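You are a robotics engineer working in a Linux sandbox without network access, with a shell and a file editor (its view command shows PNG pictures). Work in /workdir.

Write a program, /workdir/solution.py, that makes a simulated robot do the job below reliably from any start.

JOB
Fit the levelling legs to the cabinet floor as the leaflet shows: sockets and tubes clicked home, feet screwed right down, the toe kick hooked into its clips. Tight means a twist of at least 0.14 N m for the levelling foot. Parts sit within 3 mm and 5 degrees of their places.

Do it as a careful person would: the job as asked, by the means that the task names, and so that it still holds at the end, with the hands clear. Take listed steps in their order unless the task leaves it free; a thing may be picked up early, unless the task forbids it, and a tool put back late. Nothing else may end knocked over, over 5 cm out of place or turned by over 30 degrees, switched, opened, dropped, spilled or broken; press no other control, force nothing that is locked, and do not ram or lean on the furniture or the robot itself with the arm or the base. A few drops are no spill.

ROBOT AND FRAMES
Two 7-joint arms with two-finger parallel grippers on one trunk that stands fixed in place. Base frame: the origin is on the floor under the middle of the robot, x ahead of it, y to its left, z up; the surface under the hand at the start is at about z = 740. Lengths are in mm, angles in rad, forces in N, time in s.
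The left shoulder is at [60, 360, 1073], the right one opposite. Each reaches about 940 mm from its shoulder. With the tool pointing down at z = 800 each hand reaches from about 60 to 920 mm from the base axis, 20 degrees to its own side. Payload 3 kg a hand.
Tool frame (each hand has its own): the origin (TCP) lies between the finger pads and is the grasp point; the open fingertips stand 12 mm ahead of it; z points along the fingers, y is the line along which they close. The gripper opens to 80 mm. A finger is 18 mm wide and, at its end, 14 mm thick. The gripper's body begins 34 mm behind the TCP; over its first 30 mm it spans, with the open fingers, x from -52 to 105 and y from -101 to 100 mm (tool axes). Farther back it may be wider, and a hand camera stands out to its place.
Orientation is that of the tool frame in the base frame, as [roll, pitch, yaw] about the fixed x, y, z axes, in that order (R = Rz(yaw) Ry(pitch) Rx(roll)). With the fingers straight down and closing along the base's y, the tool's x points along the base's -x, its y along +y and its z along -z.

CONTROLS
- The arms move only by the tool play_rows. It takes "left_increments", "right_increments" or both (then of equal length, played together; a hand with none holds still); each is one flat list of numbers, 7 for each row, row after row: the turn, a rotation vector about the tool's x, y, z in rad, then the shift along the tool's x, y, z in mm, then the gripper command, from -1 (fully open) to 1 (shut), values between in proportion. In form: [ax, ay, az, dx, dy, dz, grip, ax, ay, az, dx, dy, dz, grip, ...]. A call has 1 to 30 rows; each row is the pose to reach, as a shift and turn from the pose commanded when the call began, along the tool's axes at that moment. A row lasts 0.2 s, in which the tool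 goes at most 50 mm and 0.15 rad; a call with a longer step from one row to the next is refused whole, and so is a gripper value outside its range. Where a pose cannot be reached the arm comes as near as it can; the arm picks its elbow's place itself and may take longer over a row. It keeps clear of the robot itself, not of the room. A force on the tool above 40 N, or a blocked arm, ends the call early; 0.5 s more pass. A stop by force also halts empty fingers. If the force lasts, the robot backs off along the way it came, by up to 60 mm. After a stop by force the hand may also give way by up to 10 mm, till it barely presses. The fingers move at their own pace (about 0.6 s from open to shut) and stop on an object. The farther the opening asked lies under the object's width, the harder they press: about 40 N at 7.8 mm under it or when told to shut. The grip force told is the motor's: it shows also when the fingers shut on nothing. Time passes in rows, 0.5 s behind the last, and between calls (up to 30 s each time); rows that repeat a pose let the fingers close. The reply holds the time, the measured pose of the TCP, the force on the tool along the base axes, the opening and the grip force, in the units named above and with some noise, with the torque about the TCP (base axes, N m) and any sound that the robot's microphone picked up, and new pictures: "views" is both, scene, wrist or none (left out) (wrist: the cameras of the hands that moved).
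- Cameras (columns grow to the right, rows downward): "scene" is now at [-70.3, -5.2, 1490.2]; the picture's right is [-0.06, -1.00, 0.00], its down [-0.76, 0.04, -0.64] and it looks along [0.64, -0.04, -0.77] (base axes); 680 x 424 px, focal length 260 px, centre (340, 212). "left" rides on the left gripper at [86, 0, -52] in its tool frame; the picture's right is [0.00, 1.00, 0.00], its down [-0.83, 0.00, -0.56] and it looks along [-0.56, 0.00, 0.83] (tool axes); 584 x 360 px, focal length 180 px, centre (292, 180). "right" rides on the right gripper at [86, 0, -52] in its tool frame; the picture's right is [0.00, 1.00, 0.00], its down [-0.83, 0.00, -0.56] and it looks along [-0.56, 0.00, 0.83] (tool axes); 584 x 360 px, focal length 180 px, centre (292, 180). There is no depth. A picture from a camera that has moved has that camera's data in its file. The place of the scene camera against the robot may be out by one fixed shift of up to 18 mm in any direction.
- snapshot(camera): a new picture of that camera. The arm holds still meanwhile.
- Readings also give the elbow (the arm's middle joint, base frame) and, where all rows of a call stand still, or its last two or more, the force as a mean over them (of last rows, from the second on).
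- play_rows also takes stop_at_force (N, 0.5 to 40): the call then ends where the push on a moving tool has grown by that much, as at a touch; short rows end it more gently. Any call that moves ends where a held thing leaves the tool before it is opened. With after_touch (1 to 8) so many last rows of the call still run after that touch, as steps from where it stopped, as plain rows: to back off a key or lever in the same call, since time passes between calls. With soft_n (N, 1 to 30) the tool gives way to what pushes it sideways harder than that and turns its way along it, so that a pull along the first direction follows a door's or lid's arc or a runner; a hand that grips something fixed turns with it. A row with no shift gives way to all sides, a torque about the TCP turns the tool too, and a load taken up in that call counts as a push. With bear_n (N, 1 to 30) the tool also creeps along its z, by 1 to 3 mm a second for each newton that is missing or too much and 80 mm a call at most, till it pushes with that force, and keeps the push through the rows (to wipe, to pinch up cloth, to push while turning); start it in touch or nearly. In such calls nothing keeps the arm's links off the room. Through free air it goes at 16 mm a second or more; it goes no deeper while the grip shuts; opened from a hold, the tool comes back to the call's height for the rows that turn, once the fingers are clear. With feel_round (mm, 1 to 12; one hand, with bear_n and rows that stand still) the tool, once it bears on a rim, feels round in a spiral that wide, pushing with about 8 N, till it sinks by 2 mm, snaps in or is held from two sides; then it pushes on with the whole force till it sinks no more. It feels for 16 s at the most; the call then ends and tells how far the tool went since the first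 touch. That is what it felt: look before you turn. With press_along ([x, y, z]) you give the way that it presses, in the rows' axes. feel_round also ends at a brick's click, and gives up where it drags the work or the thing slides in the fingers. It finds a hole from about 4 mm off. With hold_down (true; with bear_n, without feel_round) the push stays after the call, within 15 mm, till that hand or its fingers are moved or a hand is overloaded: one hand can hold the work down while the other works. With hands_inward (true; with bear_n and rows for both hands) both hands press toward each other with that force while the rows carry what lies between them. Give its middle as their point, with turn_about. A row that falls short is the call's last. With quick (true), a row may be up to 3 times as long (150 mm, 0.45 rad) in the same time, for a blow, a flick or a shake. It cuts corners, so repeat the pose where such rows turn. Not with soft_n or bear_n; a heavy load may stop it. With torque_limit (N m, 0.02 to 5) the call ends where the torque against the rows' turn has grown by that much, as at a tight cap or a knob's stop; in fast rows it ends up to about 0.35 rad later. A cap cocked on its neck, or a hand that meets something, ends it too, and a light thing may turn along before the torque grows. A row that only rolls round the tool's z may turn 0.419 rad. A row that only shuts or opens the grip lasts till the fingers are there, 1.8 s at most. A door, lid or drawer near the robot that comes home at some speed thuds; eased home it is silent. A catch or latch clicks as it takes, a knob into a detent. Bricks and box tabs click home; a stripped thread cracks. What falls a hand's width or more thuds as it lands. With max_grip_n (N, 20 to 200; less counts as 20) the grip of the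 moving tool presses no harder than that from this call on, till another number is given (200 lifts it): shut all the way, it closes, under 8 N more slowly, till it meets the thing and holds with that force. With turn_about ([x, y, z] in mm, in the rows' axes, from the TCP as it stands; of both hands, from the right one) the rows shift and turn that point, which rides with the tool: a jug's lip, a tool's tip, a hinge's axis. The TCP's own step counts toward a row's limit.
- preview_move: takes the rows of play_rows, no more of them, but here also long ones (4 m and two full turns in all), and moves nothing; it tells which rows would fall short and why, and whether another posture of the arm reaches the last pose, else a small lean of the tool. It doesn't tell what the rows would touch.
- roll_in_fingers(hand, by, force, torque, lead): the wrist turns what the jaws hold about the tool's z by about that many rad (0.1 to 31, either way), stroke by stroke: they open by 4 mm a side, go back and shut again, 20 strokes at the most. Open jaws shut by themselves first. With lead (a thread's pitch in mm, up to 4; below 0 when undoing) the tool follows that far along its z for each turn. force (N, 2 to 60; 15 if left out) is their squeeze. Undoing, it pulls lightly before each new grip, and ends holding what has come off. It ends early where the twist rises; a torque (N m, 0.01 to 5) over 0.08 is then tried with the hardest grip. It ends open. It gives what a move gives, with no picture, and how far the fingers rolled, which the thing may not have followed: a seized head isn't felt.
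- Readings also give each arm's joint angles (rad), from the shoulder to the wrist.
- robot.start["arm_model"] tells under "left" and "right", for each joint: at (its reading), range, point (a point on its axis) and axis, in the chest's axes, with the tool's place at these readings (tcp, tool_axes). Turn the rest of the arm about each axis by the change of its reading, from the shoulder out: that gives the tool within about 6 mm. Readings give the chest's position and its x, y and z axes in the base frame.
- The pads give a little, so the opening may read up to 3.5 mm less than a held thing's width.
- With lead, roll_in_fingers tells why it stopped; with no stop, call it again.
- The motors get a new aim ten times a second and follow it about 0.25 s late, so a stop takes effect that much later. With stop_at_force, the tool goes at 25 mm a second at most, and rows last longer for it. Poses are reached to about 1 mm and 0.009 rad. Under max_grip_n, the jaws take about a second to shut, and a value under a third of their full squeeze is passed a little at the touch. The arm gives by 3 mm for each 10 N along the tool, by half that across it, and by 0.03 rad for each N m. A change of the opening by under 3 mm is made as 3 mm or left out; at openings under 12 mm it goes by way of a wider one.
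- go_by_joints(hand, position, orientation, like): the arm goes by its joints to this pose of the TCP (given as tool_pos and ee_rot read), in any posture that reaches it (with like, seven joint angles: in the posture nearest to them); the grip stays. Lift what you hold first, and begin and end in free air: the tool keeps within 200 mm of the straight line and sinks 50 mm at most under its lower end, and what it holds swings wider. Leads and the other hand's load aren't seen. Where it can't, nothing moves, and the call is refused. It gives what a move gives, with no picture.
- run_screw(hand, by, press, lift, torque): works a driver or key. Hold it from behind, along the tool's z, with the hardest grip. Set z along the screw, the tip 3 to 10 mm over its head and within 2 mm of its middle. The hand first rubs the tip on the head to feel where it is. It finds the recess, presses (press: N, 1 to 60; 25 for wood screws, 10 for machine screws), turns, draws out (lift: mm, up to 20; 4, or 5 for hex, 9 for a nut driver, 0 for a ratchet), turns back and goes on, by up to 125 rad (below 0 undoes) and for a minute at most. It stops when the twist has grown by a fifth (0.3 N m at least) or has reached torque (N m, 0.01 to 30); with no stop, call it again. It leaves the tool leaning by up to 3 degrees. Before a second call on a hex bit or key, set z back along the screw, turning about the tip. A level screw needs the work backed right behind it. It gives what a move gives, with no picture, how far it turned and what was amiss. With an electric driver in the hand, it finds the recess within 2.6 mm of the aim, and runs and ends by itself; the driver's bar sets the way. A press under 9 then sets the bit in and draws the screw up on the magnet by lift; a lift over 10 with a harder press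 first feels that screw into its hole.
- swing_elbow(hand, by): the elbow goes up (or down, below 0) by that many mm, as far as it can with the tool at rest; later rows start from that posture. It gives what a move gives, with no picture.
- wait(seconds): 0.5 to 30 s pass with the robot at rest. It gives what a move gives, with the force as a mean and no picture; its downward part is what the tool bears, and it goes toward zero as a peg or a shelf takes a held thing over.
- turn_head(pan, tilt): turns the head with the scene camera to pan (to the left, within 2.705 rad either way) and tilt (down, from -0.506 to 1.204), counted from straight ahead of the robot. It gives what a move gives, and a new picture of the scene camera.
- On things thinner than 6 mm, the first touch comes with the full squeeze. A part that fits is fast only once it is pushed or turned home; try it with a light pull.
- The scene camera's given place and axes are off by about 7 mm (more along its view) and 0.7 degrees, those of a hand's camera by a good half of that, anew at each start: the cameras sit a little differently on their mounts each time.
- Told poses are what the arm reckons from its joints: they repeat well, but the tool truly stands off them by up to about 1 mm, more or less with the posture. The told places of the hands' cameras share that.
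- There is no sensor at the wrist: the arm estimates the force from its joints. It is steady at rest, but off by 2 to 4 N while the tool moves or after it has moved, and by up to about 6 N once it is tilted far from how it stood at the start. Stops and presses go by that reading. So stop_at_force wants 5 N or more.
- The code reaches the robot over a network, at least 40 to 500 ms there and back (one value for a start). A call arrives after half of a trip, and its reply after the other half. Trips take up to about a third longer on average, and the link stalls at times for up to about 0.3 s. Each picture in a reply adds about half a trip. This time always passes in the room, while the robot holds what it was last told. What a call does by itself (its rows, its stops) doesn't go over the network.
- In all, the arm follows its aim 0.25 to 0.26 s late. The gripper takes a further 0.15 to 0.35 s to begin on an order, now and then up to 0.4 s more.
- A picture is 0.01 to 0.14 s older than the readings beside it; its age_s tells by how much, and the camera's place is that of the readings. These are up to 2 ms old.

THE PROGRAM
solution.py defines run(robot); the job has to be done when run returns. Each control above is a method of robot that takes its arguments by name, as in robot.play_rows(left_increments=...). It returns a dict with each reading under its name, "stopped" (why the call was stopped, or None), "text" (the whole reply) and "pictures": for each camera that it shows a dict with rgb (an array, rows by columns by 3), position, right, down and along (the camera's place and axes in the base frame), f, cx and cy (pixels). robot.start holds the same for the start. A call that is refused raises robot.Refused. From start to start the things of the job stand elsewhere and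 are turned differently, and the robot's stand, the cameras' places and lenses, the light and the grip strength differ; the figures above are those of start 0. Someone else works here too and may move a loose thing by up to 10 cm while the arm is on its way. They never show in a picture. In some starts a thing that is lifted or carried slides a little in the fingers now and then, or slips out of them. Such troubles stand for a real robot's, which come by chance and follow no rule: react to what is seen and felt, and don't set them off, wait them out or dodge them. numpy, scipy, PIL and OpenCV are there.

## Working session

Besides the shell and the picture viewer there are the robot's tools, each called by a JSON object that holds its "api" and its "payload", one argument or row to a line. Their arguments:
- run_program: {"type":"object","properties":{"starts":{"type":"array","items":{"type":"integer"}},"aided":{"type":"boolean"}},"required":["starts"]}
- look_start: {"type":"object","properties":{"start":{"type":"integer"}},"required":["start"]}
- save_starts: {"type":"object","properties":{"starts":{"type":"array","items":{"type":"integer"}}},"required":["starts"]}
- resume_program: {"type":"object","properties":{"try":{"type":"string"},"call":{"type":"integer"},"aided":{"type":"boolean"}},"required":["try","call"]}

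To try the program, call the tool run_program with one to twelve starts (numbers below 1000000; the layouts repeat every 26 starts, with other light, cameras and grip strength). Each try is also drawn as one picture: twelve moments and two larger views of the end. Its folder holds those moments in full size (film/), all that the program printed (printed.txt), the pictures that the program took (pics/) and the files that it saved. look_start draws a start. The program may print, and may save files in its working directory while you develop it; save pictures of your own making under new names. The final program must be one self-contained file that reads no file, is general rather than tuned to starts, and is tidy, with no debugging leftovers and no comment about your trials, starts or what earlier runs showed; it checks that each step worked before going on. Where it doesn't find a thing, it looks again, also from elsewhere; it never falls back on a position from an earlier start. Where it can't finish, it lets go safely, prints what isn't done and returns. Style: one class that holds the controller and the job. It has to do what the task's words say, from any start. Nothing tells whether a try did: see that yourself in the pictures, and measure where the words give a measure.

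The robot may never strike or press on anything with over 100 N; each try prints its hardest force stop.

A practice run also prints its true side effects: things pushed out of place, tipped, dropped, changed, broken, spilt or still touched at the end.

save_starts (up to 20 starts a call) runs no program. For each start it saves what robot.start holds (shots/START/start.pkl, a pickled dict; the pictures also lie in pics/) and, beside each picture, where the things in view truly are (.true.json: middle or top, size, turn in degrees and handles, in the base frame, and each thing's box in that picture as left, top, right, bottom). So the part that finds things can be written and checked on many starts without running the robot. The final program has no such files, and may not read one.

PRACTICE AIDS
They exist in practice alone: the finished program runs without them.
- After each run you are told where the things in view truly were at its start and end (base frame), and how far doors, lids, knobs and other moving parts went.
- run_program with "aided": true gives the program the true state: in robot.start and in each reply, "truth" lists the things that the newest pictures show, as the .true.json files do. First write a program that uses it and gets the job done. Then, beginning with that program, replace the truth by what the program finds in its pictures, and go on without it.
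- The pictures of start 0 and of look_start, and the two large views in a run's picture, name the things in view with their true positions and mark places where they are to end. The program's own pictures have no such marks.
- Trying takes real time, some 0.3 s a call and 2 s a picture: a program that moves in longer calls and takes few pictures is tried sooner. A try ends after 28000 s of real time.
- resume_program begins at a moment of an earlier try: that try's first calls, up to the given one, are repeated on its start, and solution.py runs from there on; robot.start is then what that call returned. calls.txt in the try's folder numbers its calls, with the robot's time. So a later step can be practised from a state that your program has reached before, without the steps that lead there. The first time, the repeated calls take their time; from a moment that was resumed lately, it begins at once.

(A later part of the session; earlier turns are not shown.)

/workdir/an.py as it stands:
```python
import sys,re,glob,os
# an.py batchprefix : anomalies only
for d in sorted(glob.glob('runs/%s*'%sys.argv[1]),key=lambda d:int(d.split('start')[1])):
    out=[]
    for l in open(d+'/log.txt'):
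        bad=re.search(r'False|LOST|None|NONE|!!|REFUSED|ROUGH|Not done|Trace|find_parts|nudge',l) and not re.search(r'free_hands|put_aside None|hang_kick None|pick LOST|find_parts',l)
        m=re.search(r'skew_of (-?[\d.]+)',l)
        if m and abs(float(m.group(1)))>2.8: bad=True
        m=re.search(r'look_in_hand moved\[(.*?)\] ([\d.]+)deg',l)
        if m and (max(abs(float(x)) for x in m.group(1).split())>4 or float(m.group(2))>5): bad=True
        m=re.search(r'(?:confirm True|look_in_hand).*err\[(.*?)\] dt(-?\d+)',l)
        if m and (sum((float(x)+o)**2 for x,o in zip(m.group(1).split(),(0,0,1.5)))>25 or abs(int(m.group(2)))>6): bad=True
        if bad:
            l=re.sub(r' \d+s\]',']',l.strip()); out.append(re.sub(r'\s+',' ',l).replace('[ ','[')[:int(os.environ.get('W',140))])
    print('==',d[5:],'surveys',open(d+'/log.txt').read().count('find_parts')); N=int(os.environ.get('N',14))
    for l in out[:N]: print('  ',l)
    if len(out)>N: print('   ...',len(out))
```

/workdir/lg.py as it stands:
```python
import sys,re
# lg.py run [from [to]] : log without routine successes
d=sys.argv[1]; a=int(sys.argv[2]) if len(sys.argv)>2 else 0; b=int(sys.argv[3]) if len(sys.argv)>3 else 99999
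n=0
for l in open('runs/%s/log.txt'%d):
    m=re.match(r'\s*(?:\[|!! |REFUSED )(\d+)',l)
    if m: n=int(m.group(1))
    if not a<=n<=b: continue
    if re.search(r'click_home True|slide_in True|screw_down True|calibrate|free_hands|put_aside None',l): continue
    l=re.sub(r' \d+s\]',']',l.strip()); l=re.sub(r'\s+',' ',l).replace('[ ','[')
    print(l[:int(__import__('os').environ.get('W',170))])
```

{"api": "run_program", "payload": {
  "starts": [219,224,225,226,227,228,229,230,231,232,233,234],
  "aided": false
}}

```text
start 219: the program ran to its end; ended at 1519 s after 668 calls; force stops 0; side effects: none; picture: runs/035_start219/film.png
truly, at the start (base frame, mm): toe kick clip middle [539.0, -259.0, 749.0], turned 74.0 degrees; toe kick clip middle [514.0, -408.0, 749.0], turned -174.0 degrees; toe kick board middle [615.0, -480.0, 791.0], turned 0.0 degrees; leg socket middle [703.0, 382.0, 760.0], turned 161.0 degrees; leg tube middle [448.0, 196.0, 755.0], turned -111.0 degrees; levelling foot middle [877.0, -240.0, 760.0], turned 57.0 degrees; leg socket middle [641.0, 196.0, 766.0], turned -90.0 degrees; leg tube middle [540.0, 226.0, 755.0], turned 30.0 degrees; levelling foot middle [641.0, -384.0, 763.0], turned -90.0 degrees; leg socket middle [729.0, 284.0, 766.0], turned -90.0 degrees; leg tube middle [548.0, 140.0, 755.0], turned 10.0 degrees; levelling foot middle [847.0, -383.0, 760.0], turned 58.0 degrees; leg socket middle [729.0, 196.0, 766.0], turned -90.0 degrees; leg tube middle [569.0, 298.0, 776.0], turned -86.0 degrees; levelling foot middle [557.0, -572.0, 760.0], turned 163.0 degrees; cabinet floor panel middle [610.0, -60.0, 749.0], turned -90.0 degrees
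truly, at the end (base frame, mm): toe kick clip middle [559.0, -161.0, 795.0], turned -89.0 degrees; toe kick clip middle [560.0, 39.0, 795.0], turned -90.0 degrees; toe kick board middle [526.0, -61.0, 804.0], turned -90.0 degrees; leg socket middle [570.0, 39.0, 766.0], turned 175.0 degrees; leg tube middle [569.0, -161.0, 800.0], turned 43.0 degrees; levelling foot middle [700.0, 39.0, 834.0], turned -167.0 degrees; leg socket middle [699.0, -161.0, 766.0], turned -135.0 degrees; leg tube middle [699.0, -161.0, 800.0], turned -66.0 degrees; levelling foot middle [569.0, -161.0, 834.0], turned -14.0 degrees; leg socket middle [700.0, 39.0, 766.0], turned -1.0 degrees; leg tube middle [700.0, 39.0, 800.0], turned 55.0 degrees; levelling foot middle [699.0, -161.0, 834.0], turned -77.0 degrees; leg socket middle [569.0, -161.0, 766.0], turned -99.0 degrees; leg tube middle [570.0, 39.0, 800.0], turned 28.0 degrees; levelling foot middle [570.0, 39.0, 834.0], turned 57.0 degrees
calls 668 rss 298 time 1518 cpu 75

start 224: the program ran to its end; ended at 1697 s after 718 calls; force stops 0; side effects: none; picture: runs/035_start224/film.png
truly, at the start (base frame, mm): toe kick clip middle [506.0, -260.0, 749.0], turned -99.0 degrees; toe kick clip middle [621.0, -328.0, 749.0], turned -30.0 degrees; toe kick board middle [665.0, -480.0, 791.0], turned 0.0 degrees; leg socket middle [691.0, 284.0, 766.0], turned -90.0 degrees; leg tube middle [562.0, 167.0, 755.0], turned -125.0 degrees; levelling foot middle [718.0, -549.0, 760.0], turned -44.0 degrees; leg socket middle [691.0, 196.0, 766.0], turned -90.0 degrees; leg tube middle [489.0, 215.0, 755.0], turned 114.0 degrees; levelling foot middle [852.0, -182.0, 760.0], turned -124.0 degrees; leg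 socket middle [773.0, 340.0, 761.0], turned -97.0 degrees; leg tube middle [652.0, 133.0, 755.0], turned -5.0 degrees; levelling foot middle [857.0, -39.0, 760.0], turned 129.0 degrees; leg socket middle [847.0, 187.0, 760.0], turned 12.0 degrees; leg tube middle [603.0, 264.0, 755.0], turned -5.0 degrees; levelling foot middle [512.0, -410.0, 760.0], turned 102.0 degrees; cabinet floor panel middle [660.0, -60.0, 749.0], turned -90.0 degrees
truly, at the end (base frame, mm): toe kick clip middle [608.0, -161.0, 795.0], turned -91.0 degrees; toe kick clip middle [608.0, 39.0, 795.0], turned -91.0 degrees; toe kick board middle [576.0, -60.0, 804.0], turned -90.0 degrees; leg socket middle [619.0, -161.0, 766.0], turned 45.0 degrees; leg tube middle [749.0, 39.0, 800.0], turned 90.0 degrees; levelling foot middle [619.0, 39.0, 834.0], turned 121.0 degrees; leg socket middle [749.0, 39.0, 766.0], turned 0.0 degrees; leg tube middle [619.0, 39.0, 800.0], turned 112.0 degrees; levelling foot middle [749.0, -161.0, 834.0], turned 131.0 degrees; leg socket middle [619.0, 39.0, 766.0], turned 168.0 degrees; leg tube middle [749.0, -161.0, 800.0], turned 168.0 degrees; levelling foot middle [749.0, 39.0, 834.0], turned -146.0 degrees; leg socket middle [749.0, -161.0, 766.0], turned 22.0 degrees; leg tube middle [619.0, -161.0, 800.0], turned -113.0 degrees; levelling foot middle [619.0, -161.0, 834.0], turned 178.0 degrees
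calls 717 rss 303 time 1697 cpu 72

start 225: the program ran to its end; ended at 1588 s after 613 calls; force stops 0; side effects: none; picture: runs/035_start225/film.png
truly, at the start (base frame, mm): toe kick clip middle [552.0, -357.0, 749.0], turned -11.0 degrees; toe kick clip middle [573.0, -458.0, 749.0], turned -164.0 degrees; toe kick board middle [665.0, -530.0, 791.0], turned 0.0 degrees; leg socket middle [691.0, 234.0, 766.0], turned -90.0 degrees; leg tube middle [512.0, 99.0, 755.0], turned -65.0 degrees; levelling foot middle [846.0, -342.0, 760.0], turned -27.0 degrees; leg socket middle [691.0, 146.0, 766.0], turned -90.0 degrees; leg tube middle [553.0, 303.0, 755.0], turned -172.0 degrees; levelling foot middle [499.0, -469.0, 760.0], turned -2.0 degrees; leg socket middle [734.0, 321.0, 760.0], turned -92.0 degrees; leg tube middle [619.0, 149.0, 755.0], turned 78.0 degrees; levelling foot middle [635.0, -329.0, 760.0], turned -147.0 degrees; leg socket middle [779.0, 146.0, 766.0], turned -90.0 degrees; leg tube middle [526.0, 182.0, 755.0], turned 8.0 degrees; levelling foot middle [866.0, -108.0, 760.0], turned 59.0 degrees; cabinet floor panel middle [660.0, -110.0, 749.0], turned -90.0 degrees
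truly, at the end (base frame, mm): toe kick clip middle [611.0, -9.0, 795.0], turned -92.0 degrees; toe kick clip middle [609.0, -209.0, 795.0], turned -91.0 degrees; toe kick board middle [578.0, -109.0, 804.0], turned -91.0 degrees; leg socket middle [749.0, -211.0, 766.0], turned 59.0 degrees; leg tube middle [619.0, -210.0, 800.0], turned 66.0 degrees; levelling foot middle [749.0, -211.0, 834.0], turned -42.0 degrees; leg socket middle [619.0, -210.0, 766.0], turned 15.0 degrees; leg tube middle [621.0, -10.0, 800.0], turned 45.0 degrees; levelling foot middle [621.0, -10.0, 834.0], turned 12.0 degrees; leg socket middle [621.0, -10.0, 766.0], turned -3.0 degrees; leg tube middle [751.0, -11.0, 800.0], turned 90.0 degrees; levelling foot middle [751.0, -11.0, 834.0], turned 63.0 degrees; leg socket middle [751.0, -11.0, 766.0], turned 14.0 degrees; leg tube middle [749.0, -211.0, 800.0], turned -89.0 degrees; levelling foot middle [619.0, -210.0, 834.0], turned -31.0 degrees
calls 613 rss 277 time 1588 cpu 62

start 226: the program ran to its end; ended at 1630 s after 735 calls; force stops 0; side effects: none; picture: runs/035_start226/film.png
truly, at the start (base frame, mm): toe kick clip middle [614.0, -235.0, 749.0], turned 26.0 degrees; toe kick clip middle [520.0, -254.0, 749.0], turned -87.0 degrees; toe kick board middle [665.0, -430.0, 791.0], turned 0.0 degrees; leg socket middle [691.0, 334.0, 766.0], turned -90.0 degrees; leg tube middle [602.0, 323.0, 755.0], turned 149.0 degrees; levelling foot middle [908.0, -337.0, 760.0], turned 155.0 degrees; leg socket middle [691.0, 246.0, 766.0], turned -90.0 degrees; leg tube middle [486.0, 266.0, 755.0], turned -168.0 degrees; levelling foot middle [848.0, -46.0, 760.0], turned -18.0 degrees; leg socket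 middle [779.0, 334.0, 766.0], turned -90.0 degrees; leg tube middle [593.0, 218.0, 755.0], turned 164.0 degrees; levelling foot middle [841.0, -239.0, 760.0], turned 129.0 degrees; leg socket middle [785.0, 182.0, 761.0], turned -27.0 degrees; leg tube middle [769.0, 442.0, 755.0], turned -164.0 degrees; levelling foot middle [614.0, -357.0, 760.0], turned -128.0 degrees; cabinet floor panel middle [660.0, -10.0, 749.0], turned -90.0 degrees
truly, at the end (base frame, mm): toe kick clip middle [610.0, 89.0, 795.0], turned -91.0 degrees; toe kick clip middle [609.0, -110.0, 795.0], turned -92.0 degrees; toe kick board middle [576.0, -10.0, 804.0], turned -90.0 degrees; leg socket middle [620.0, 90.0, 766.0], turned 0.0 degrees; leg tube middle [749.0, -111.0, 800.0], turned -176.0 degrees; levelling foot middle [620.0, 90.0, 834.0], turned 80.0 degrees; leg socket middle [750.0, 89.0, 766.0], turned 0.0 degrees; leg tube middle [750.0, 89.0, 800.0], turned 110.0 degrees; levelling foot middle [750.0, 89.0, 834.0], turned -33.0 degrees; leg socket middle [619.0, -110.0, 766.0], turned -74.0 degrees; leg tube middle [619.0, -110.0, 800.0], turned 118.0 degrees; levelling foot middle [619.0, -110.0, 834.0], turned 129.0 degrees; leg socket middle [749.0, -111.0, 766.0], turned -58.0 degrees; leg tube middle [620.0, 90.0, 800.0], turned 125.0 degrees; levelling foot middle [749.0, -111.0, 834.0], turned 170.0 degrees
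calls 735 rss 320 time 1630 cpu 103

start 227: the program ran to its end; ended at 1750 s after 649 calls; force stops 0; side effects: none; picture: runs/035_start227/film.png
truly, at the start (base frame, mm): toe kick clip middle [473.0, -211.0, 749.0], turned 44.0 degrees; toe kick clip middle [480.0, -293.0, 749.0], turned -82.0 degrees; toe kick board middle [615.0, -430.0, 791.0], turned 0.0 degrees; leg socket middle [641.0, 334.0, 766.0], turned -90.0 degrees; leg tube middle [479.0, 194.0, 755.0], turned -22.0 degrees; levelling foot middle [928.0, -211.0, 760.0], turned -2.0 degrees; leg socket middle [634.0, 183.0, 761.0], turned -16.0 degrees; leg tube middle [492.0, 255.0, 755.0], turned -2.0 degrees; levelling foot middle [586.0, -324.0, 760.0], turned -88.0 degrees; leg socket middle [791.0, 321.0, 761.0], turned 61.0 degrees; leg tube middle [560.0, 305.0, 776.0], turned -101.0 degrees; levelling foot middle [812.0, -243.0, 760.0], turned -95.0 degrees; leg socket middle [760.0, 195.0, 761.0], turned -147.0 degrees; leg tube middle [466.0, 338.0, 755.0], turned -110.0 degrees; levelling foot middle [834.0, -382.0, 760.0], turned -130.0 degrees; cabinet floor panel middle [610.0, -10.0, 749.0], turned -90.0 degrees
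truly, at the end (base frame, mm): toe kick clip middle [559.0, -110.0, 795.0], turned -92.0 degrees; toe kick clip middle [559.0, 90.0, 795.0], turned -92.0 degrees; toe kick board middle [527.0, -9.0, 804.0], turned -90.0 degrees; leg socket middle [570.0, 90.0, 766.0], turned -165.0 degrees; leg tube middle [699.0, -111.0, 800.0], turned -66.0 degrees; levelling foot middle [700.0, 89.0, 834.0], turned 57.0 degrees; leg socket middle [700.0, 89.0, 766.0], turned -30.0 degrees; leg tube middle [700.0, 89.0, 800.0], turned -67.0 degrees; levelling foot middle [569.0, -110.0, 834.0], turned -86.0 degrees; leg socket middle [699.0, -111.0, 766.0], turned 102.0 degrees; leg tube middle [570.0, 90.0, 800.0], turned -177.0 degrees; levelling foot middle [570.0, 90.0, 834.0], turned 84.0 degrees; leg socket middle [569.0, -110.0, 766.0], turned -55.0 degrees; leg tube middle [569.0, -110.0, 800.0], turned 45.0 degrees; levelling foot middle [699.0, -111.0, 834.0], turned 64.0 degrees
calls 649 rss 303 time 1750 cpu 80

start 228: the program ran to its end; ended at 1466 s after 640 calls; force stops 0; side effects: none; picture: runs/035_start228/film.png
truly, at the start (base frame, mm): toe kick clip middle [506.0, -219.0, 749.0], turned 125.0 degrees; toe kick clip middle [591.0, -322.0, 749.0], turned -73.0 degrees; toe kick board middle [665.0, -430.0, 791.0], turned 0.0 degrees; leg socket middle [638.0, 445.0, 760.0], turned -164.0 degrees; leg tube middle [547.0, 182.0, 755.0], turned -10.0 degrees; levelling foot middle [605.0, -237.0, 760.0], turned -30.0 degrees; leg socket middle [691.0, 246.0, 766.0], turned -90.0 degrees; leg tube middle [520.0, 288.0, 755.0], turned -14.0 degrees; levelling foot middle [894.0, -363.0, 760.0], turned -64.0 degrees; leg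 socket middle [739.0, 430.0, 761.0], turned 31.0 degrees; leg tube middle [600.0, 240.0, 755.0], turned -121.0 degrees; levelling foot middle [856.0, 5.0, 760.0], turned -161.0 degrees; leg socket middle [779.0, 246.0, 766.0], turned -90.0 degrees; leg tube middle [593.0, 300.0, 755.0], turned -136.0 degrees; levelling foot middle [850.0, -146.0, 760.0], turned 120.0 degrees; cabinet floor panel middle [660.0, -10.0, 749.0], turned -90.0 degrees
truly, at the end (base frame, mm): toe kick clip middle [611.0, 91.0, 795.0], turned -91.0 degrees; toe kick clip middle [609.0, -109.0, 795.0], turned -91.0 degrees; toe kick board middle [577.0, -9.0, 804.0], turned -91.0 degrees; leg socket middle [751.0, 89.0, 766.0], turned -15.0 degrees; leg tube middle [749.0, -111.0, 800.0], turned -168.0 degrees; levelling foot middle [621.0, 91.0, 834.0], turned -12.0 degrees; leg socket middle [619.0, -109.0, 766.0], turned 89.0 degrees; leg tube middle [619.0, -109.0, 800.0], turned -45.0 degrees; levelling foot middle [619.0, -109.0, 834.0], turned -62.0 degrees; leg socket middle [749.0, -111.0, 766.0], turned 137.0 degrees; leg tube middle [751.0, 89.0, 800.0], turned 90.0 degrees; levelling foot middle [751.0, 89.0, 834.0], turned -57.0 degrees; leg socket middle [621.0, 91.0, 766.0], turned -91.0 degrees; leg tube middle [621.0, 91.0, 800.0], turned 45.0 degrees; levelling foot middle [749.0, -111.0, 834.0], turned -166.0 degrees
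calls 640 rss 279 time 1466 cpu 68

start 229: the program ran to its end; ended at 1652 s after 653 calls; force stops 0; side effects: none; picture: runs/035_start229/film.png
truly, at the start (base frame, mm): toe kick clip middle [471.0, -280.0, 749.0], turned -103.0 degrees; toe kick clip middle [557.0, -376.0, 749.0], turned 72.0 degrees; toe kick board middle [615.0, -480.0, 791.0], turned 0.0 degrees; leg socket middle [687.0, 351.0, 760.0], turned -145.0 degrees; leg tube middle [484.0, 135.0, 755.0], turned -20.0 degrees; levelling foot middle [786.0, -284.0, 760.0], turned 41.0 degrees; leg socket middle [641.0, 196.0, 766.0], turned -90.0 degrees; leg tube middle [496.0, 251.0, 755.0], turned -166.0 degrees; levelling foot middle [600.0, -564.0, 760.0], turned -56.0 degrees; leg socket middle [889.0, 203.0, 760.0], turned 44.0 degrees; leg tube middle [514.0, 192.0, 755.0], turned -23.0 degrees; levelling foot middle [801.0, -104.0, 760.0], turned 86.0 degrees; leg socket middle [788.0, 144.0, 761.0], turned -119.0 degrees; leg tube middle [578.0, 270.0, 755.0], turned -67.0 degrees; levelling foot middle [770.0, -401.0, 762.0], turned 10.0 degrees; cabinet floor panel middle [610.0, -60.0, 749.0], turned -90.0 degrees
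truly, at the end (base frame, mm): toe kick clip middle [559.0, -160.0, 795.0], turned -91.0 degrees; toe kick clip middle [561.0, 40.0, 795.0], turned -91.0 degrees; toe kick board middle [527.0, -59.0, 804.0], turned -91.0 degrees; leg socket middle [569.0, -160.0, 766.0], turned -72.0 degrees; leg tube middle [569.0, -160.0, 800.0], turned -92.0 degrees; levelling foot middle [571.0, 40.0, 834.0], turned 28.0 degrees; leg socket middle [701.0, 39.0, 766.0], turned 0.0 degrees; leg tube middle [571.0, 40.0, 800.0], turned 25.0 degrees; levelling foot middle [701.0, 39.0, 834.0], turned 123.0 degrees; leg socket middle [571.0, 40.0, 766.0], turned -46.0 degrees; leg tube middle [701.0, 39.0, 800.0], turned -69.0 degrees; levelling foot middle [699.0, -161.0, 834.0], turned 119.0 degrees; leg socket middle [699.0, -161.0, 766.0], turned 167.0 degrees; leg tube middle [699.0, -161.0, 800.0], turned 133.0 degrees; levelling foot middle [569.0, -160.0, 834.0], turned 128.0 degrees
calls 653 rss 318 time 1652 cpu 69

start 230: the program ran to its end; ended at 1556 s after 559 calls; force stops 0; side effects: none; picture: runs/035_start230/film.png
truly, at the start (base frame, mm): toe kick clip middle [524.0, -237.0, 749.0], turned 71.0 degrees; toe kick clip middle [439.0, -292.0, 749.0], turned 174.0 degrees; toe kick board middle [615.0, -430.0, 791.0], turned 0.0 degrees; leg socket middle [659.0, 396.0, 760.0], turned 162.0 degrees; leg tube middle [513.0, 217.0, 755.0], turned 168.0 degrees; levelling foot middle [808.0, -141.0, 760.0], turned 88.0 degrees; leg socket middle [641.0, 246.0, 766.0], turned -90.0 degrees; leg tube middle [460.0, 334.0, 755.0], turned -48.0 degrees; levelling foot middle [542.0, -348.0, 760.0], turned 0.0 degrees; leg socket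 middle [773.0, 394.0, 761.0], turned -122.0 degrees; leg tube middle [586.0, 250.0, 755.0], turned -88.0 degrees; levelling foot middle [729.0, -246.0, 763.0], turned -90.0 degrees; leg socket middle [874.0, 292.0, 760.0], turned -80.0 degrees; leg tube middle [552.0, 412.0, 755.0], turned 161.0 degrees; levelling foot middle [502.0, -531.0, 760.0], turned 64.0 degrees; cabinet floor panel middle [610.0, -10.0, 749.0], turned -90.0 degrees
truly, at the end (base frame, mm): toe kick clip middle [559.0, 90.0, 795.0], turned -91.0 degrees; toe kick clip middle [558.0, -110.0, 795.0], turned -91.0 degrees; toe kick board middle [526.0, -11.0, 804.0], turned -90.0 degrees; leg socket middle [569.0, -111.0, 766.0], turned 73.0 degrees; leg tube middle [569.0, 89.0, 800.0], turned 112.0 degrees; levelling foot middle [569.0, 89.0, 834.0], turned 68.0 degrees; leg socket middle [699.0, 89.0, 766.0], turned -121.0 degrees; leg tube middle [699.0, -111.0, 800.0], turned 136.0 degrees; levelling foot middle [569.0, -111.0, 834.0], turned 76.0 degrees; leg socket middle [569.0, 89.0, 766.0], turned -11.0 degrees; leg tube middle [569.0, -111.0, 800.0], turned -124.0 degrees; levelling foot middle [699.0, 89.0, 834.0], turned -105.0 degrees; leg socket middle [699.0, -111.0, 766.0], turned -165.0 degrees; leg tube middle [699.0, 89.0, 800.0], turned 90.0 degrees; levelling foot middle [699.0, -111.0, 834.0], turned -25.0 degrees
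calls 559 rss 278 time 1556 cpu 57

start 231: the program ran to its end; ended at 1583 s after 691 calls; force stops 0; side effects: none; picture: runs/035_start231/film.png
truly, at the start (base frame, mm): toe kick clip middle [466.0, -234.0, 749.0], turned 175.0 degrees; toe kick clip middle [475.0, -339.0, 749.0], turned -171.0 degrees; toe kick board middle [615.0, -430.0, 791.0], turned 0.0 degrees; leg socket middle [641.0, 334.0, 766.0], turned -90.0 degrees; leg tube middle [496.0, 206.0, 755.0], turned -55.0 degrees; levelling foot middle [792.0, -206.0, 760.0], turned 75.0 degrees; leg socket middle [641.0, 246.0, 766.0], turned -90.0 degrees; leg tube middle [532.0, 430.0, 755.0], turned 38.0 degrees; levelling foot middle [758.0, -511.0, 760.0], turned 128.0 degrees; leg socket middle [782.0, 398.0, 761.0], turned -5.0 degrees; leg tube middle [565.0, 256.0, 776.0], turned -77.0 degrees; levelling foot middle [562.0, -243.0, 760.0], turned -18.0 degrees; leg socket middle [830.0, 243.0, 760.0], turned 61.0 degrees; leg tube middle [513.0, 339.0, 755.0], turned 153.0 degrees; levelling foot middle [845.0, -297.0, 760.0], turned -98.0 degrees; cabinet floor panel middle [610.0, -10.0, 749.0], turned -90.0 degrees
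truly, at the end (base frame, mm): toe kick clip middle [558.0, -109.0, 795.0], turned -90.0 degrees; toe kick clip middle [560.0, 91.0, 795.0], turned -91.0 degrees; toe kick board middle [526.0, -8.0, 804.0], turned -90.0 degrees; leg socket middle [700.0, 90.0, 766.0], turned -75.0 degrees; leg tube middle [569.0, -109.0, 800.0], turned 45.0 degrees; levelling foot middle [569.0, -109.0, 834.0], turned -104.0 degrees; leg socket middle [569.0, -109.0, 766.0], turned 90.0 degrees; leg tube middle [700.0, 90.0, 800.0], turned 66.0 degrees; levelling foot middle [700.0, 90.0, 834.0], turned -23.0 degrees; leg socket middle [699.0, -110.0, 766.0], turned 77.0 degrees; leg tube middle [570.0, 91.0, 800.0], turned -152.0 degrees; levelling foot middle [699.0, -110.0, 834.0], turned -48.0 degrees; leg socket middle [570.0, 91.0, 766.0], turned -120.0 degrees; leg tube middle [699.0, -110.0, 800.0], turned -51.0 degrees; levelling foot middle [570.0, 91.0, 834.0], turned 113.0 degrees
calls 691 rss 300 time 1583 cpu 78

start 232: the program ran to its end; ended at 787 s after 458 calls; force stops 0; side effects: wl leg on the floor; picture: runs/035_start232/film.png
truly, at the start (base frame, mm): toe kick clip middle [562.0, -118.0, 749.0], turned 172.0 degrees; toe kick clip middle [500.0, -230.0, 749.0], turned 42.0 degrees; toe kick board middle [615.0, -330.0, 791.0], turned 0.0 degrees; leg socket middle [669.0, 494.0, 761.0], turned -152.0 degrees; leg tube middle [438.0, 348.0, 755.0], turned -95.0 degrees; levelling foot middle [641.0, -146.0, 763.0], turned -90.0 degrees; leg socket middle [686.0, 289.0, 761.0], turned -53.0 degrees; leg tube middle [521.0, 475.0, 755.0], turned -2.0 degrees; levelling foot middle [595.0, -234.0, 760.0], turned -62.0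 degrees; leg socket middle [763.0, 506.0, 760.0], turned 115.0 degrees; leg tube middle [552.0, 309.0, 755.0], turned 178.0 degrees; levelling foot middle [819.0, 0.0, 760.0], turned 40.0 degrees; leg socket middle [791.0, 302.0, 761.0], turned 18.0 degrees; leg tube middle [565.0, 396.0, 755.0], turned 13.0 degrees; levelling foot middle [797.0, -248.0, 760.0], turned 52.0 degrees; cabinet floor panel middle [610.0, 90.0, 749.0], turned -90.0 degrees
truly, at the end (base frame, mm): toe kick clip middle [562.0, -118.0, 749.0], turned 172.0 degrees; toe kick clip middle [500.0, -230.0, 749.0], turned 42.0 degrees; toe kick board middle [615.0, -330.0, 791.0], turned 0.0 degrees; leg socket middle [700.0, 191.0, 766.0], turned 123.0 degrees; leg tube middle [570.0, 191.0, 800.0], turned 22.0 degrees; levelling foot middle [641.0, -146.0, 763.0], turned -90.0 degrees; leg socket middle [570.0, -9.0, 766.0], turned 17.0 degrees; leg tube middle [481.0, 838.0, 15.0], turned -53.0 degrees; levelling foot middle [595.0, -234.0, 760.0], turned -62.0 degrees; leg socket middle [700.0, -9.0, 766.0], turned -170.0 degrees; leg tube middle [700.0, 191.0, 800.0], turned 98.0 degrees; levelling foot middle [819.0, 0.0, 760.0], turned 40.0 degrees; leg socket middle [570.0, 191.0, 766.0], turned -90.0 degrees; leg tube middle [700.0, -9.0, 800.0], turned 72.0 degrees; levelling foot middle [797.0, -248.0, 760.0], turned 52.0 degrees
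Not done: 3 of 4 tube parts are fitted, and none of the later steps is done
calls 458 rss 354 time 787 cpu 77

start 233: the program ran to its end; ended at 1252 s after 548 calls; force stops 0; side effects: none; picture: runs/035_start233/film.png
truly, at the start (base frame, mm): toe kick clip middle [556.0, -154.0, 749.0], turned -77.0 degrees; toe kick clip middle [475.0, -178.0, 749.0], turned -12.0 degrees; toe kick board middle [615.0, -380.0, 791.0], turned 0.0 degrees; leg socket middle [642.0, 441.0, 761.0], turned -150.0 degrees; leg tube middle [441.0, 254.0, 755.0], turned -156.0 degrees; levelling foot middle [586.0, -265.0, 757.0], turned -85.0 degrees; leg socket middle [641.0, 296.0, 766.0], turned -90.0 degrees; leg tube middle [475.0, 387.0, 755.0], turned -55.0 degrees; levelling foot middle [753.0, -494.0, 760.0], turned 127.0 degrees; leg socket middle [739.0, 450.0, 760.0], turned -169.0 degrees; leg tube middle [558.0, 252.0, 755.0], turned -21.0 degrees; levelling foot middle [741.0, -154.0, 762.0], turned 179.0 degrees; leg socket middle [729.0, 296.0, 766.0], turned -90.0 degrees; leg tube middle [573.0, 334.0, 755.0], turned 64.0 degrees; levelling foot middle [781.0, -269.0, 757.0], turned 66.0 degrees; cabinet floor panel middle [610.0, 40.0, 749.0], turned -90.0 degrees
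truly, at the end (base frame, mm): toe kick clip middle [558.0, -59.0, 795.0], turned -89.0 degrees; toe kick clip middle [560.0, 141.0, 795.0], turned -90.0 degrees; toe kick board middle [526.0, 41.0, 804.0], turned -90.0 degrees; leg socket middle [570.0, 141.0, 766.0], turned -55.0 degrees; leg tube middle [700.0, 140.0, 800.0], turned 67.0 degrees; levelling foot middle [569.0, -59.0, 834.0], turned -169.0 degrees; leg socket middle [569.0, -59.0, 766.0], turned -135.0 degrees; leg tube middle [570.0, 141.0, 800.0], turned 23.0 degrees; levelling foot middle [570.0, 141.0, 834.0], turned 37.0 degrees; leg socket middle [699.0, -60.0, 766.0], turned 116.0 degrees; leg tube middle [699.0, -60.0, 800.0], turned -68.0 degrees; levelling foot middle [699.0, -60.0, 834.0], turned 101.0 degrees; leg socket middle [700.0, 140.0, 766.0], turned -136.0 degrees; leg tube middle [569.0, -59.0, 800.0], turned -24.0 degrees; levelling foot middle [700.0, 140.0, 834.0], turned 102.0 degrees
calls 548 rss 272 time 1252 cpu 54

start 234: the program ran to its end; ended at 1701 s after 817 calls; force stops 0; side effects: none; picture: runs/035_start234/film.png
truly, at the start (base frame, mm): toe kick clip middle [487.0, -234.0, 749.0], turned -31.0 degrees; toe kick clip middle [546.0, -348.0, 749.0], turned 72.0 degrees; toe kick board middle [615.0, -430.0, 791.0], turned 0.0 degrees; leg socket middle [611.0, 414.0, 760.0], turned -52.0 degrees; leg tube middle [571.0, 297.0, 755.0], turned 104.0 degrees; levelling foot middle [588.0, -268.0, 757.0], turned -154.0 degrees; leg socket middle [641.0, 246.0, 766.0], turned -90.0 degrees; leg tube middle [425.0, 276.0, 755.0], turned 9.0 degrees; levelling foot middle [792.0, -161.0, 760.0], turned -77.0 degrees; leg socket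 middle [752.0, 411.0, 760.0], turned 44.0 degrees; leg tube middle [555.0, 221.0, 755.0], turned 172.0 degrees; levelling foot middle [770.0, -245.0, 762.0], turned -123.0 degrees; leg socket middle [780.0, 258.0, 761.0], turned -2.0 degrees; leg tube middle [487.0, 426.0, 755.0], turned -64.0 degrees; levelling foot middle [780.0, -373.0, 757.0], turned 103.0 degrees; cabinet floor panel middle [610.0, -10.0, 749.0], turned -90.0 degrees
truly, at the end (base frame, mm): toe kick clip middle [560.0, -109.0, 795.0], turned -90.0 degrees; toe kick clip middle [562.0, 91.0, 795.0], turned -91.0 degrees; toe kick board middle [527.0, -8.0, 804.0], turned -91.0 degrees; leg socket middle [570.0, -109.0, 766.0], turned -112.0 degrees; leg tube middle [700.0, -110.0, 800.0], turned -58.0 degrees; levelling foot middle [700.0, -110.0, 834.0], turned 26.0 degrees; leg socket middle [571.0, 91.0, 766.0], turned 90.0 degrees; leg tube middle [570.0, -109.0, 800.0], turned 150.0 degrees; levelling foot middle [570.0, -109.0, 834.0], turned -92.0 degrees; leg socket middle [701.0, 90.0, 766.0], turned 104.0 degrees; leg tube middle [701.0, 90.0, 800.0], turned 84.0 degrees; levelling foot middle [571.0, 91.0, 834.0], turned -37.0 degrees; leg socket middle [700.0, -110.0, 766.0], turned -165.0 degrees; leg tube middle [571.0, 91.0, 800.0], turned 22.0 degrees; levelling foot middle [701.0, 90.0, 834.0], turned -137.0 degrees
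calls 817 rss 324 time 1701 cpu 95
```

```bash
cd /workdir; cat runs/035_start232/log.txt | cut -c1-260 | tail -n 70; python3 an.py 035 | cut -c1-250 | head -60
```

```text
  [40 51s] calibrate right off[ 0.   0.  -0.3] mount[ 0.3  1.2  5.5  1.8 -1.7  0.7] panel[610.8  90.8 757.8]
  [72 92s] calibrate left off[-0.1 -0.3  1. ] mount[  7.2   2.5   1.5   5.   -0.6 -12.7] panel[610.8  90.8 757.8]
  [72 92s] find_parts f0 s0 s29 t90v0 s29 f0 t89v0 s30 f0 c0 t90v2 c0 t89v1 f0 fitted0
  [72 92s] plan left socket at[764. 507. 759.] t0 lean0 gap12 cost4 -> fit
  [79 117s] confirm True socket t0 v0.0 
  [87 131s] look_in_hand moved[-1.4  0.  -1.1] 0.8deg w40.9 
  [90 143s] slide_in True h7.9 off[ 0.  -0.6]
  [97 154s] click_home True
  [97 154s] plan left socket at[669. 495. 760.] t29 lean29 gap12 cost5 -> fit
  [104 166s] confirm True socket t29 v0.0 
  [112 178s] look_in_hand moved[0.4 0.  0.5] 0.2deg w41.5 
  [115 190s] slide_in True h7.3 off[ 1.3 -1.1]
  [122 201s] click_home True
  [122 201s] plan left socket at[687. 290. 760.] t29 lean29 gap6 cost8 -> fit
  [129 211s] confirm True socket t30 v0.0 
  [137 224s] look_in_hand moved[-0.5  0.  -0.2] 0.9deg w40.3 
  [139 233s] slide_in True h8.3 off[ 0.3 -0.3]
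  [146 244s] click_home True
  [146 244s] plan left socket at[792. 302. 759.] t30 lean11 gap12 cost23 -> rest t0 lean20 at[589.  90.]
  [153 254s] confirm True socket t30 v0.0 
  [161 268s] look_in_hand moved[-1.9  0.1 14.1] 0.2deg w39.7 
  [166 283s] plan right socket at[589.  90. 778.] t0 lean0 gap12 cost4 -> fit
  [176 298s] confirm True socket t1 v0.0 
  [184 311s] look_in_hand moved[-0.   0.1 -0.1] 0.6deg w41.5 
  [187 322s] slide_in True h8.1 off[ 0.5 -0.5]
  [193 331s] click_home True
  [198 342s] confirm True tube t90 v1.2 
  [201 346s] confirm True tube t89 v1.0 
  [204 352s] confirm True tube t89 v1.9 
  [204 352s] plan left tube at[438. 349. 754.] t90 lean30 gap9 cost7 -> fit
  [211 366s] confirm True tube t89 v1.9 
  [219 381s] look_in_hand moved[-9.6  0.   6.9] 1.9deg w29.1 
  [234 414s] slide_in True h32.6 off[-3.4 -3.2]
  [239 423s] click_home True
  [239 423s] plan left tube at[553. 310. 754.] t90 lean30 gap2 cost19 -> fit
  [246 439s] confirm True tube t89 v1.2 
  [254 454s] look_in_hand moved[1.6 0.1 0.9] 0.2deg w29.1 
  [258 467s] slide_in True h43.9 off[ 0.1 -1.7]
  [263 476s] click_home True
  [263 476s] plan left tube at[567. 397. 754.] t89 lean29 gap10 cost29 -> rest t0 lean59 at[631. 148.]
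  [271 489s] confirm True tube t89 v1.9 
  [280 504s] look_in_hand moved[ 0.1  0.  -0.1] 0.6deg w29.1 
  [285 519s] plan left tube at[631. 148. 794.] t0 lean0 gap12 cost3 -> fit
  [292 538s] confirm True tube t1 v1.9 
  [300 553s] look_in_hand moved[-1.8  0.1 -0.2] 5.0deg w29.1 
  [303 563s] slide_in True h42.8 off[ 0.2 -0.7]
  [310 575s] click_home True
  [310 575s] plan left tube at[521. 476. 754.] t89 lean0 gap12 cost43 -> rest t89 lean0 at[633.  92.]
  [317 586s] confirm True tube t89 v1.9 
   !! 322 595s play_rows l  5x[  -0.3    0.4 -116.3    1. ] -> [510.2, 476.0, 898.5] F[0.7, -0.2, 0.0] w18.9 ['heard: thud', 'stopped in row 5 (left hand): the held thing left the tool; the commanded pose is now the measured one']
  [323] set_down LOST
   !! 324 599s play_rows l  5x[ 0.  0.  0. -1.] -> [510.3, 476.0, 898.4] F[0.8, -0.2, 0.1] w79.7 ['heard: thud']
  [324 599s] free_hands None
  [368 654s] find_parts c0 f0 f0 c0 f3 f0 fitted7
  [412 713s] find_parts f0 c0 f0 f0 f1 c0 fitted7
  [456 777s] find_parts f0 f0 f0 f1 c0 c0 fitted7
Not done: 3 of 4 tube parts are fitted, and none of the later steps is done
  [457 785s] free_hands None
calls 458 rss 354 time 787 cpu 77
== 035_start219 surveys 2
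   !! 297 542s play_rows l 5x[58.1 -1.3 -102. 1. ] -> [575.6, 143.2, 880.2] F[-0.3, -0.9, -0.5] w0.0 ['stopped in row 5 (left hand): the held t
   [298] set_down LOST
== 035_start224 surveys 2
   [292] plan left ROUGH tube at[650. 133. 754.] t89 lean0 gap4 cost47 -> rest t89 lean0 at[722. -61.]
   REFUSED 325 go_by_joints it found no way there; nothing moved
   [380] confirm False clip t0 v0.0
== 035_start225 surveys 1
   [547] skew_of 3.2deg
== 035_start226 surveys 2
   !! 247 426s play_rows l 5x[57.6 -0.2 -100.2 1. ] -> [626.5, 308.5, 886.0] F[0.7, -0.7, 0.4] w0.0 ['stopped in row 5 (left hand): the held th
   [339] look_in_hand moved[-4.3 0. 2.3] 1.3deg w29.0
   [364] look_in_hand None w29.0
   [664] look_in_hand moved[-0.4 -0. 6.9] 0.5deg w47.2
== 035_start227 surveys 2
   [129] confirm False socket t29 v0.0
== 035_start228 surveys 1
   [287] plan right ROUGH tube at[548. 182. 754.] t90 lean0 gap4 cost47 -> rest t89 lean0 at[728. -9.]
== 035_start229 surveys 2
   [265] confirm False tube t89 v1.4
   [507] look_in_hand moved[3.5 0. 2.6] 5.4deg w47.7
== 035_start230 surveys 1
   [282] plan left ROUGH tube at[587. 250. 753.] t90 lean0 gap4 cost47 -> rest t89 lean0 at[630. -14.]
== 035_start231 surveys 2
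   [245] look_in_hand moved[-5.6 -0. 2.9] 2.4deg w29.2
   !! 300 538s play_rows l 5x[58.7 -0.4 -101.4 1. ] -> [537.2, 326.5, 901.6] F[-0.7, 0.1, 3.2] w19.2 ['heard: thud', 'stopped in row 5 (left ha
   [394] look_in_hand moved[0.9 0. 0.8] 7.1deg w38.1
   [426] slide_in False h92.8 off[-0.6 -1.3]
   [430] look_in_hand moved[-0.9 0.2 7.3] 1.5deg w37.5
== 035_start232 surveys 4
   [161] look_in_hand moved[-1.9 0.1 14.1] 0.2deg w39.7
   [219] look_in_hand moved[-9.6 0. 6.9] 1.9deg w29.1
   !! 322 595s play_rows l 5x[-0.3 0.4 -116.3 1. ] -> [510.2, 476.0, 898.5] F[0.7, -0.2, 0.0] w18.9 ['heard: thud', 'stopped in row 5 (left han
   [323] set_down LOST
   !! 324 599s play_rows l 5x[0. 0. 0. -1.] -> [510.3, 476.0, 898.4] F[0.8, -0.2, 0.1] w79.7 ['heard: thud']
   Not done: 3 of 4 tube parts are fitted, and none of the later steps is done
== 035_start233 surveys 1
== 035_start234 surveys 3
   [246] confirm False tube t90 v1.2
   [455] plan right ROUGH clip at[537. -344. 748.] t0 lean0 gap9 cost22 -> rest t0 lean0 at[500. -8.]
   [470] look_in_hand None w38.3
   [483] pick False
   [526] skew_of -18.2deg
   [583] undisturbed False
```

```bash
cd /workdir && python3 lg.py runs/035_start232 310 326 2>/dev/null | cut -c1-240 || true; grep -n -A16 "^310 " runs/035_start232/trace.txt | cut -c1-230 | head -0; grep -h "left the tool" runs/0[23]*/log.txt | cut -c1-150 | sort | uniq | wc -l;  grep  "left the tool" runs/0[123]*/log.txt | cut -c1-175
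```

```text
20
runs/017_start12/log.txt:   !! 89 184s play_rows r  5x[   1.1   -1.6 -117.4    1. ] -> [526.4, 263.4, 911.5] F[0.6, 1.7, -0.1] w29.7 ['heard: thud', 'stopped in row 5 (right h
runs/017_start12/log.txt:   !! 375 881s play_rows r  4x[ 16.1  -0.1 -19.1   1. ] -> [648.1, -165.0, 803.3] F[4.5, 0.0, 1.4] w0.0 ['stopped in row 4 (right hand): the held thin
runs/017_start4/log.txt:   !! 250 596s go_by_joints l   -> [631.5, 79.3, 919.6] F[0.1, 0.9, 2.3] w0.0 ['heard: thud', 'stopped (left hand): the held thing left the tool; the c
runs/018_start16/log.txt:   !! 126 232s play_rows l  5x[ -20.3    0.4 -114.3    1. ] -> [847.5, 188.7, 910.1] F[-2.1, 1.4, 1.0] w8.3 ['heard: thud', 'stopped in row 5 (left ha
runs/018_start16/log.txt:   !! 230 414s play_rows r  5x[ 75.5   0.1 -89.1   1. ] -> [576.8, 267.4, 886.3] F[0.4, -0.9, -1.9] w0.0 ['stopped in row 5 (right hand): the held thi
runs/018_start16/log.txt:   !! 324 615s play_rows l  4x[ -1.4  -0.6 -97.5   1. ] -> [621.0, -158.0, 937.9] F[-1.1, 1.9, -0.3] w0.0 ['stopped in row 4 (left hand): the held thi
runs/018_start17/log.txt:   !! 412 782s play_rows r  4x[  0.2  -0.5 -99.7   1. ] -> [596.7, -110.7, 941.1] F[-1.4, 0.0, 0.3] w0.0 ['heard: thud', 'stopped in row 4 (right hand
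runs/018_start19/log.txt:   !! 152 283s go_by_joints r   -> [582.3, 73.4, 914.7] F[-1.2, 0.6, -1.0] w0.0 ['heard: thud', 'stopped (right hand): the held thing left the tool; t
runs/018_start19/log.txt:   !! 442 803s play_rows r  4x[  0.   -0.1 -25.    1. ] -> [813.4, -244.2, 801.2] F[-0.7, -0.2, -0.7] w36.3 ['stopped in row 4 (right hand): the held 
runs/018_start23/log.txt:   !! 187 331s go_by_joints l   -> [898.7, 210.8, 909.8] F[-1.1, 0.2, -1.3] w0.0 ['heard: thud', 'stopped (left hand): the held thing left the tool; t
runs/018_start24/log.txt:   !! 149 291s play_rows r  4x[ -0.1   0.  -25.    1. ] -> [631.7, 33.4, 817.1] F[1.6, 0.9, -2.2] w31.6 ['stopped in row 4 (right hand): the held thin
runs/018_start24/log.txt:   !! 572 1316s play_rows r  4x[  5.1   0.7 -98.8   1. ] -> [632.5, 88.8, 914.2] F[0.6, 0.1, -2.2] w37.6 ['stopped in row 4 (right hand): the held thi
runs/018_start4/log.txt:   !! 79 127s play_rows l  5x[   0.     0.2 -110.8    1. ] -> [729.9, 434.2, 813.0] F[-1.3, 0.0, 0.6] w0.0 ['stopped in row 1 (left hand): the held thi
runs/022_start111/log.txt:   !! 266 534s go_by_joints l   -> [558.0, 8.3, 929.9] F[-0.3, -0.7, -0.9] w0.0 ['heard: thud', 'stopped (left hand): the held thing left the tool; t
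runs/028_start111/log.txt:   !! 259 560s play_rows l  13x[-98.6  19.9  -0.5   1. ] -> [498.6, -8.4, 928.3] F[1.2, -0.5, 0.1] w0.0 ['heard: thud', 'stopped in row 13 (left hand
runs/029_start109/log.txt:   !! 239 424s play_rows l {'stop_at_force': 12} 10x[ 7.5  0.3 91.6  1. ] -> [670.7, -105.0, 889.8] F[2.3, -2.8, 1.5] w7.9 ['heard: thud', 'stopped i
runs/029_start109/log.txt:   !! 606 1328s go_by_joints l   -> [566.3, -13.8, 928.9] F[1.6, -1.1, 1.5] w0.0 ['stopped (left hand): the held thing left the tool; the commanded p
runs/029_start111/log.txt:   !! 321 643s play_rows l  5x[  58.3   -0.2 -100.9    1. ] -> [565.5, 214.2, 900.5] F[0.5, -0.2, -0.6] w0.0 ['heard: thud', 'stopped in row 5 (left 
runs/029_start120/log.txt:   !! 180 329s play_rows r  4x[ -0.4  -0.2 -97.8   1. ] -> [728.6, -65.0, 911.8] F[-0.1, 0.9, 1.3] w0.0 ['stopped in row 4 (right hand): the held thi
runs/032_start200/log.txt:   !! 296 523s play_rows r  4x[ -0.4   0.3 -97.3   1. ] -> [542.6, -13.2, 928.1] F[-0.7, -1.2, -1.3] w0.0 ['stopped in row 4 (right hand): the held t
runs/032_start200/log.txt:   !! 543 1032s play_rows r  4x[  6.8  -2.5 -97.6   1. ] -> [676.8, -13.4, 919.0] F[-1.2, 0.3, -0.7] w38.0 ['heard: thud', 'stopped in row 4 (right h
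runs/032_start201/log.txt:   !! 503 1076s play_rows r  4x[  0.2   0.3 -89.    1. ] -> [832.9, -382.2, 810.1] F[1.3, -2.9, 1.6] w0.0 ['stopped in row 1 (right hand): the held t
runs/032_start203/log.txt:   !! 182 294s play_rows l  5x[ -39.     0.5 -109.5    1. ] -> [888.9, 202.0, 890.1] F[-2.4, -1.6, 0.0] w14.8 ['stopped in row 4 (left hand): the hel
runs/032_start209/log.txt:   !! 184 384s play_rows r  4x[  0.9   1.5 -97.7   1. ] -> [550.4, -10.2, 915.6] F[0.2, 0.6, -1.2] w0.0 ['heard: thud', 'stopped in row 4 (right hand
runs/034_start215/log.txt:   !! 467 912s play_rows r  5x[  -0.2    0.1 -116.2    1. ] -> [826.6, -333.1, 898.9] F[0.2, 0.5, 0.2] w0.0 ['stopped in row 5 (right hand): the held
runs/034_start215/log.txt:   !! 527 1009s play_rows r  5x[   0.   -1. -117.    1.] -> [785.5, -234.5, 875.4] F[1.0, -0.1, 1.4] w0.0 ['stopped in row 4 (right hand): the held t
runs/034_start218/log.txt:   !! 297 494s play_rows l  5x[ 75.1   0.1 -90.1   1. ] -> [598.7, 364.8, 872.6] F[0.2, 1.8, -0.8] w0.0 ['stopped in row 4 (left hand): the held thin
runs/034_start218/log.txt:   !! 462 780s play_rows r  4x[  0.2   1.  -98.3   1. ] -> [552.6, -10.8, 927.4] F[0.4, -0.4, 0.3] w0.0 ['stopped in row 4 (right hand): the held thi
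runs/034_start218/log.txt:   !! 569 949s go_by_joints r   -> [544.3, -15.8, 898.0] F[-0.1, 1.7, 1.5] w11.7 ['heard: thud', 'stopped (right hand): the held thing left the tool;
runs/035_start219/log.txt:   !! 297 542s play_rows l  5x[  58.1   -1.3 -102.     1. ] -> [575.6, 143.2, 880.2] F[-0.3, -0.9, -0.5] w0.0 ['stopped in row 5 (left hand): the hel
runs/035_start226/log.txt:   !! 247 426s play_rows l  5x[  57.6   -0.2 -100.2    1. ] -> [626.5, 308.5, 886.0] F[0.7, -0.7, 0.4] w0.0 ['stopped in row 5 (left hand): the held 
runs/035_start231/log.txt:   !! 300 538s play_rows l  5x[  58.7   -0.4 -101.4    1. ] -> [537.2, 326.5, 901.6] F[-0.7, 0.1, 3.2] w19.2 ['heard: thud', 'stopped in row 5 (left 
runs/035_start232/log.txt:   !! 322 595s play_rows l  5x[  -0.3    0.4 -116.3    1. ] -> [510.2, 476.0, 898.5] F[0.7, -0.2, 0.0] w18.9 ['heard: thud', 'stopped in row 5 (left 
```

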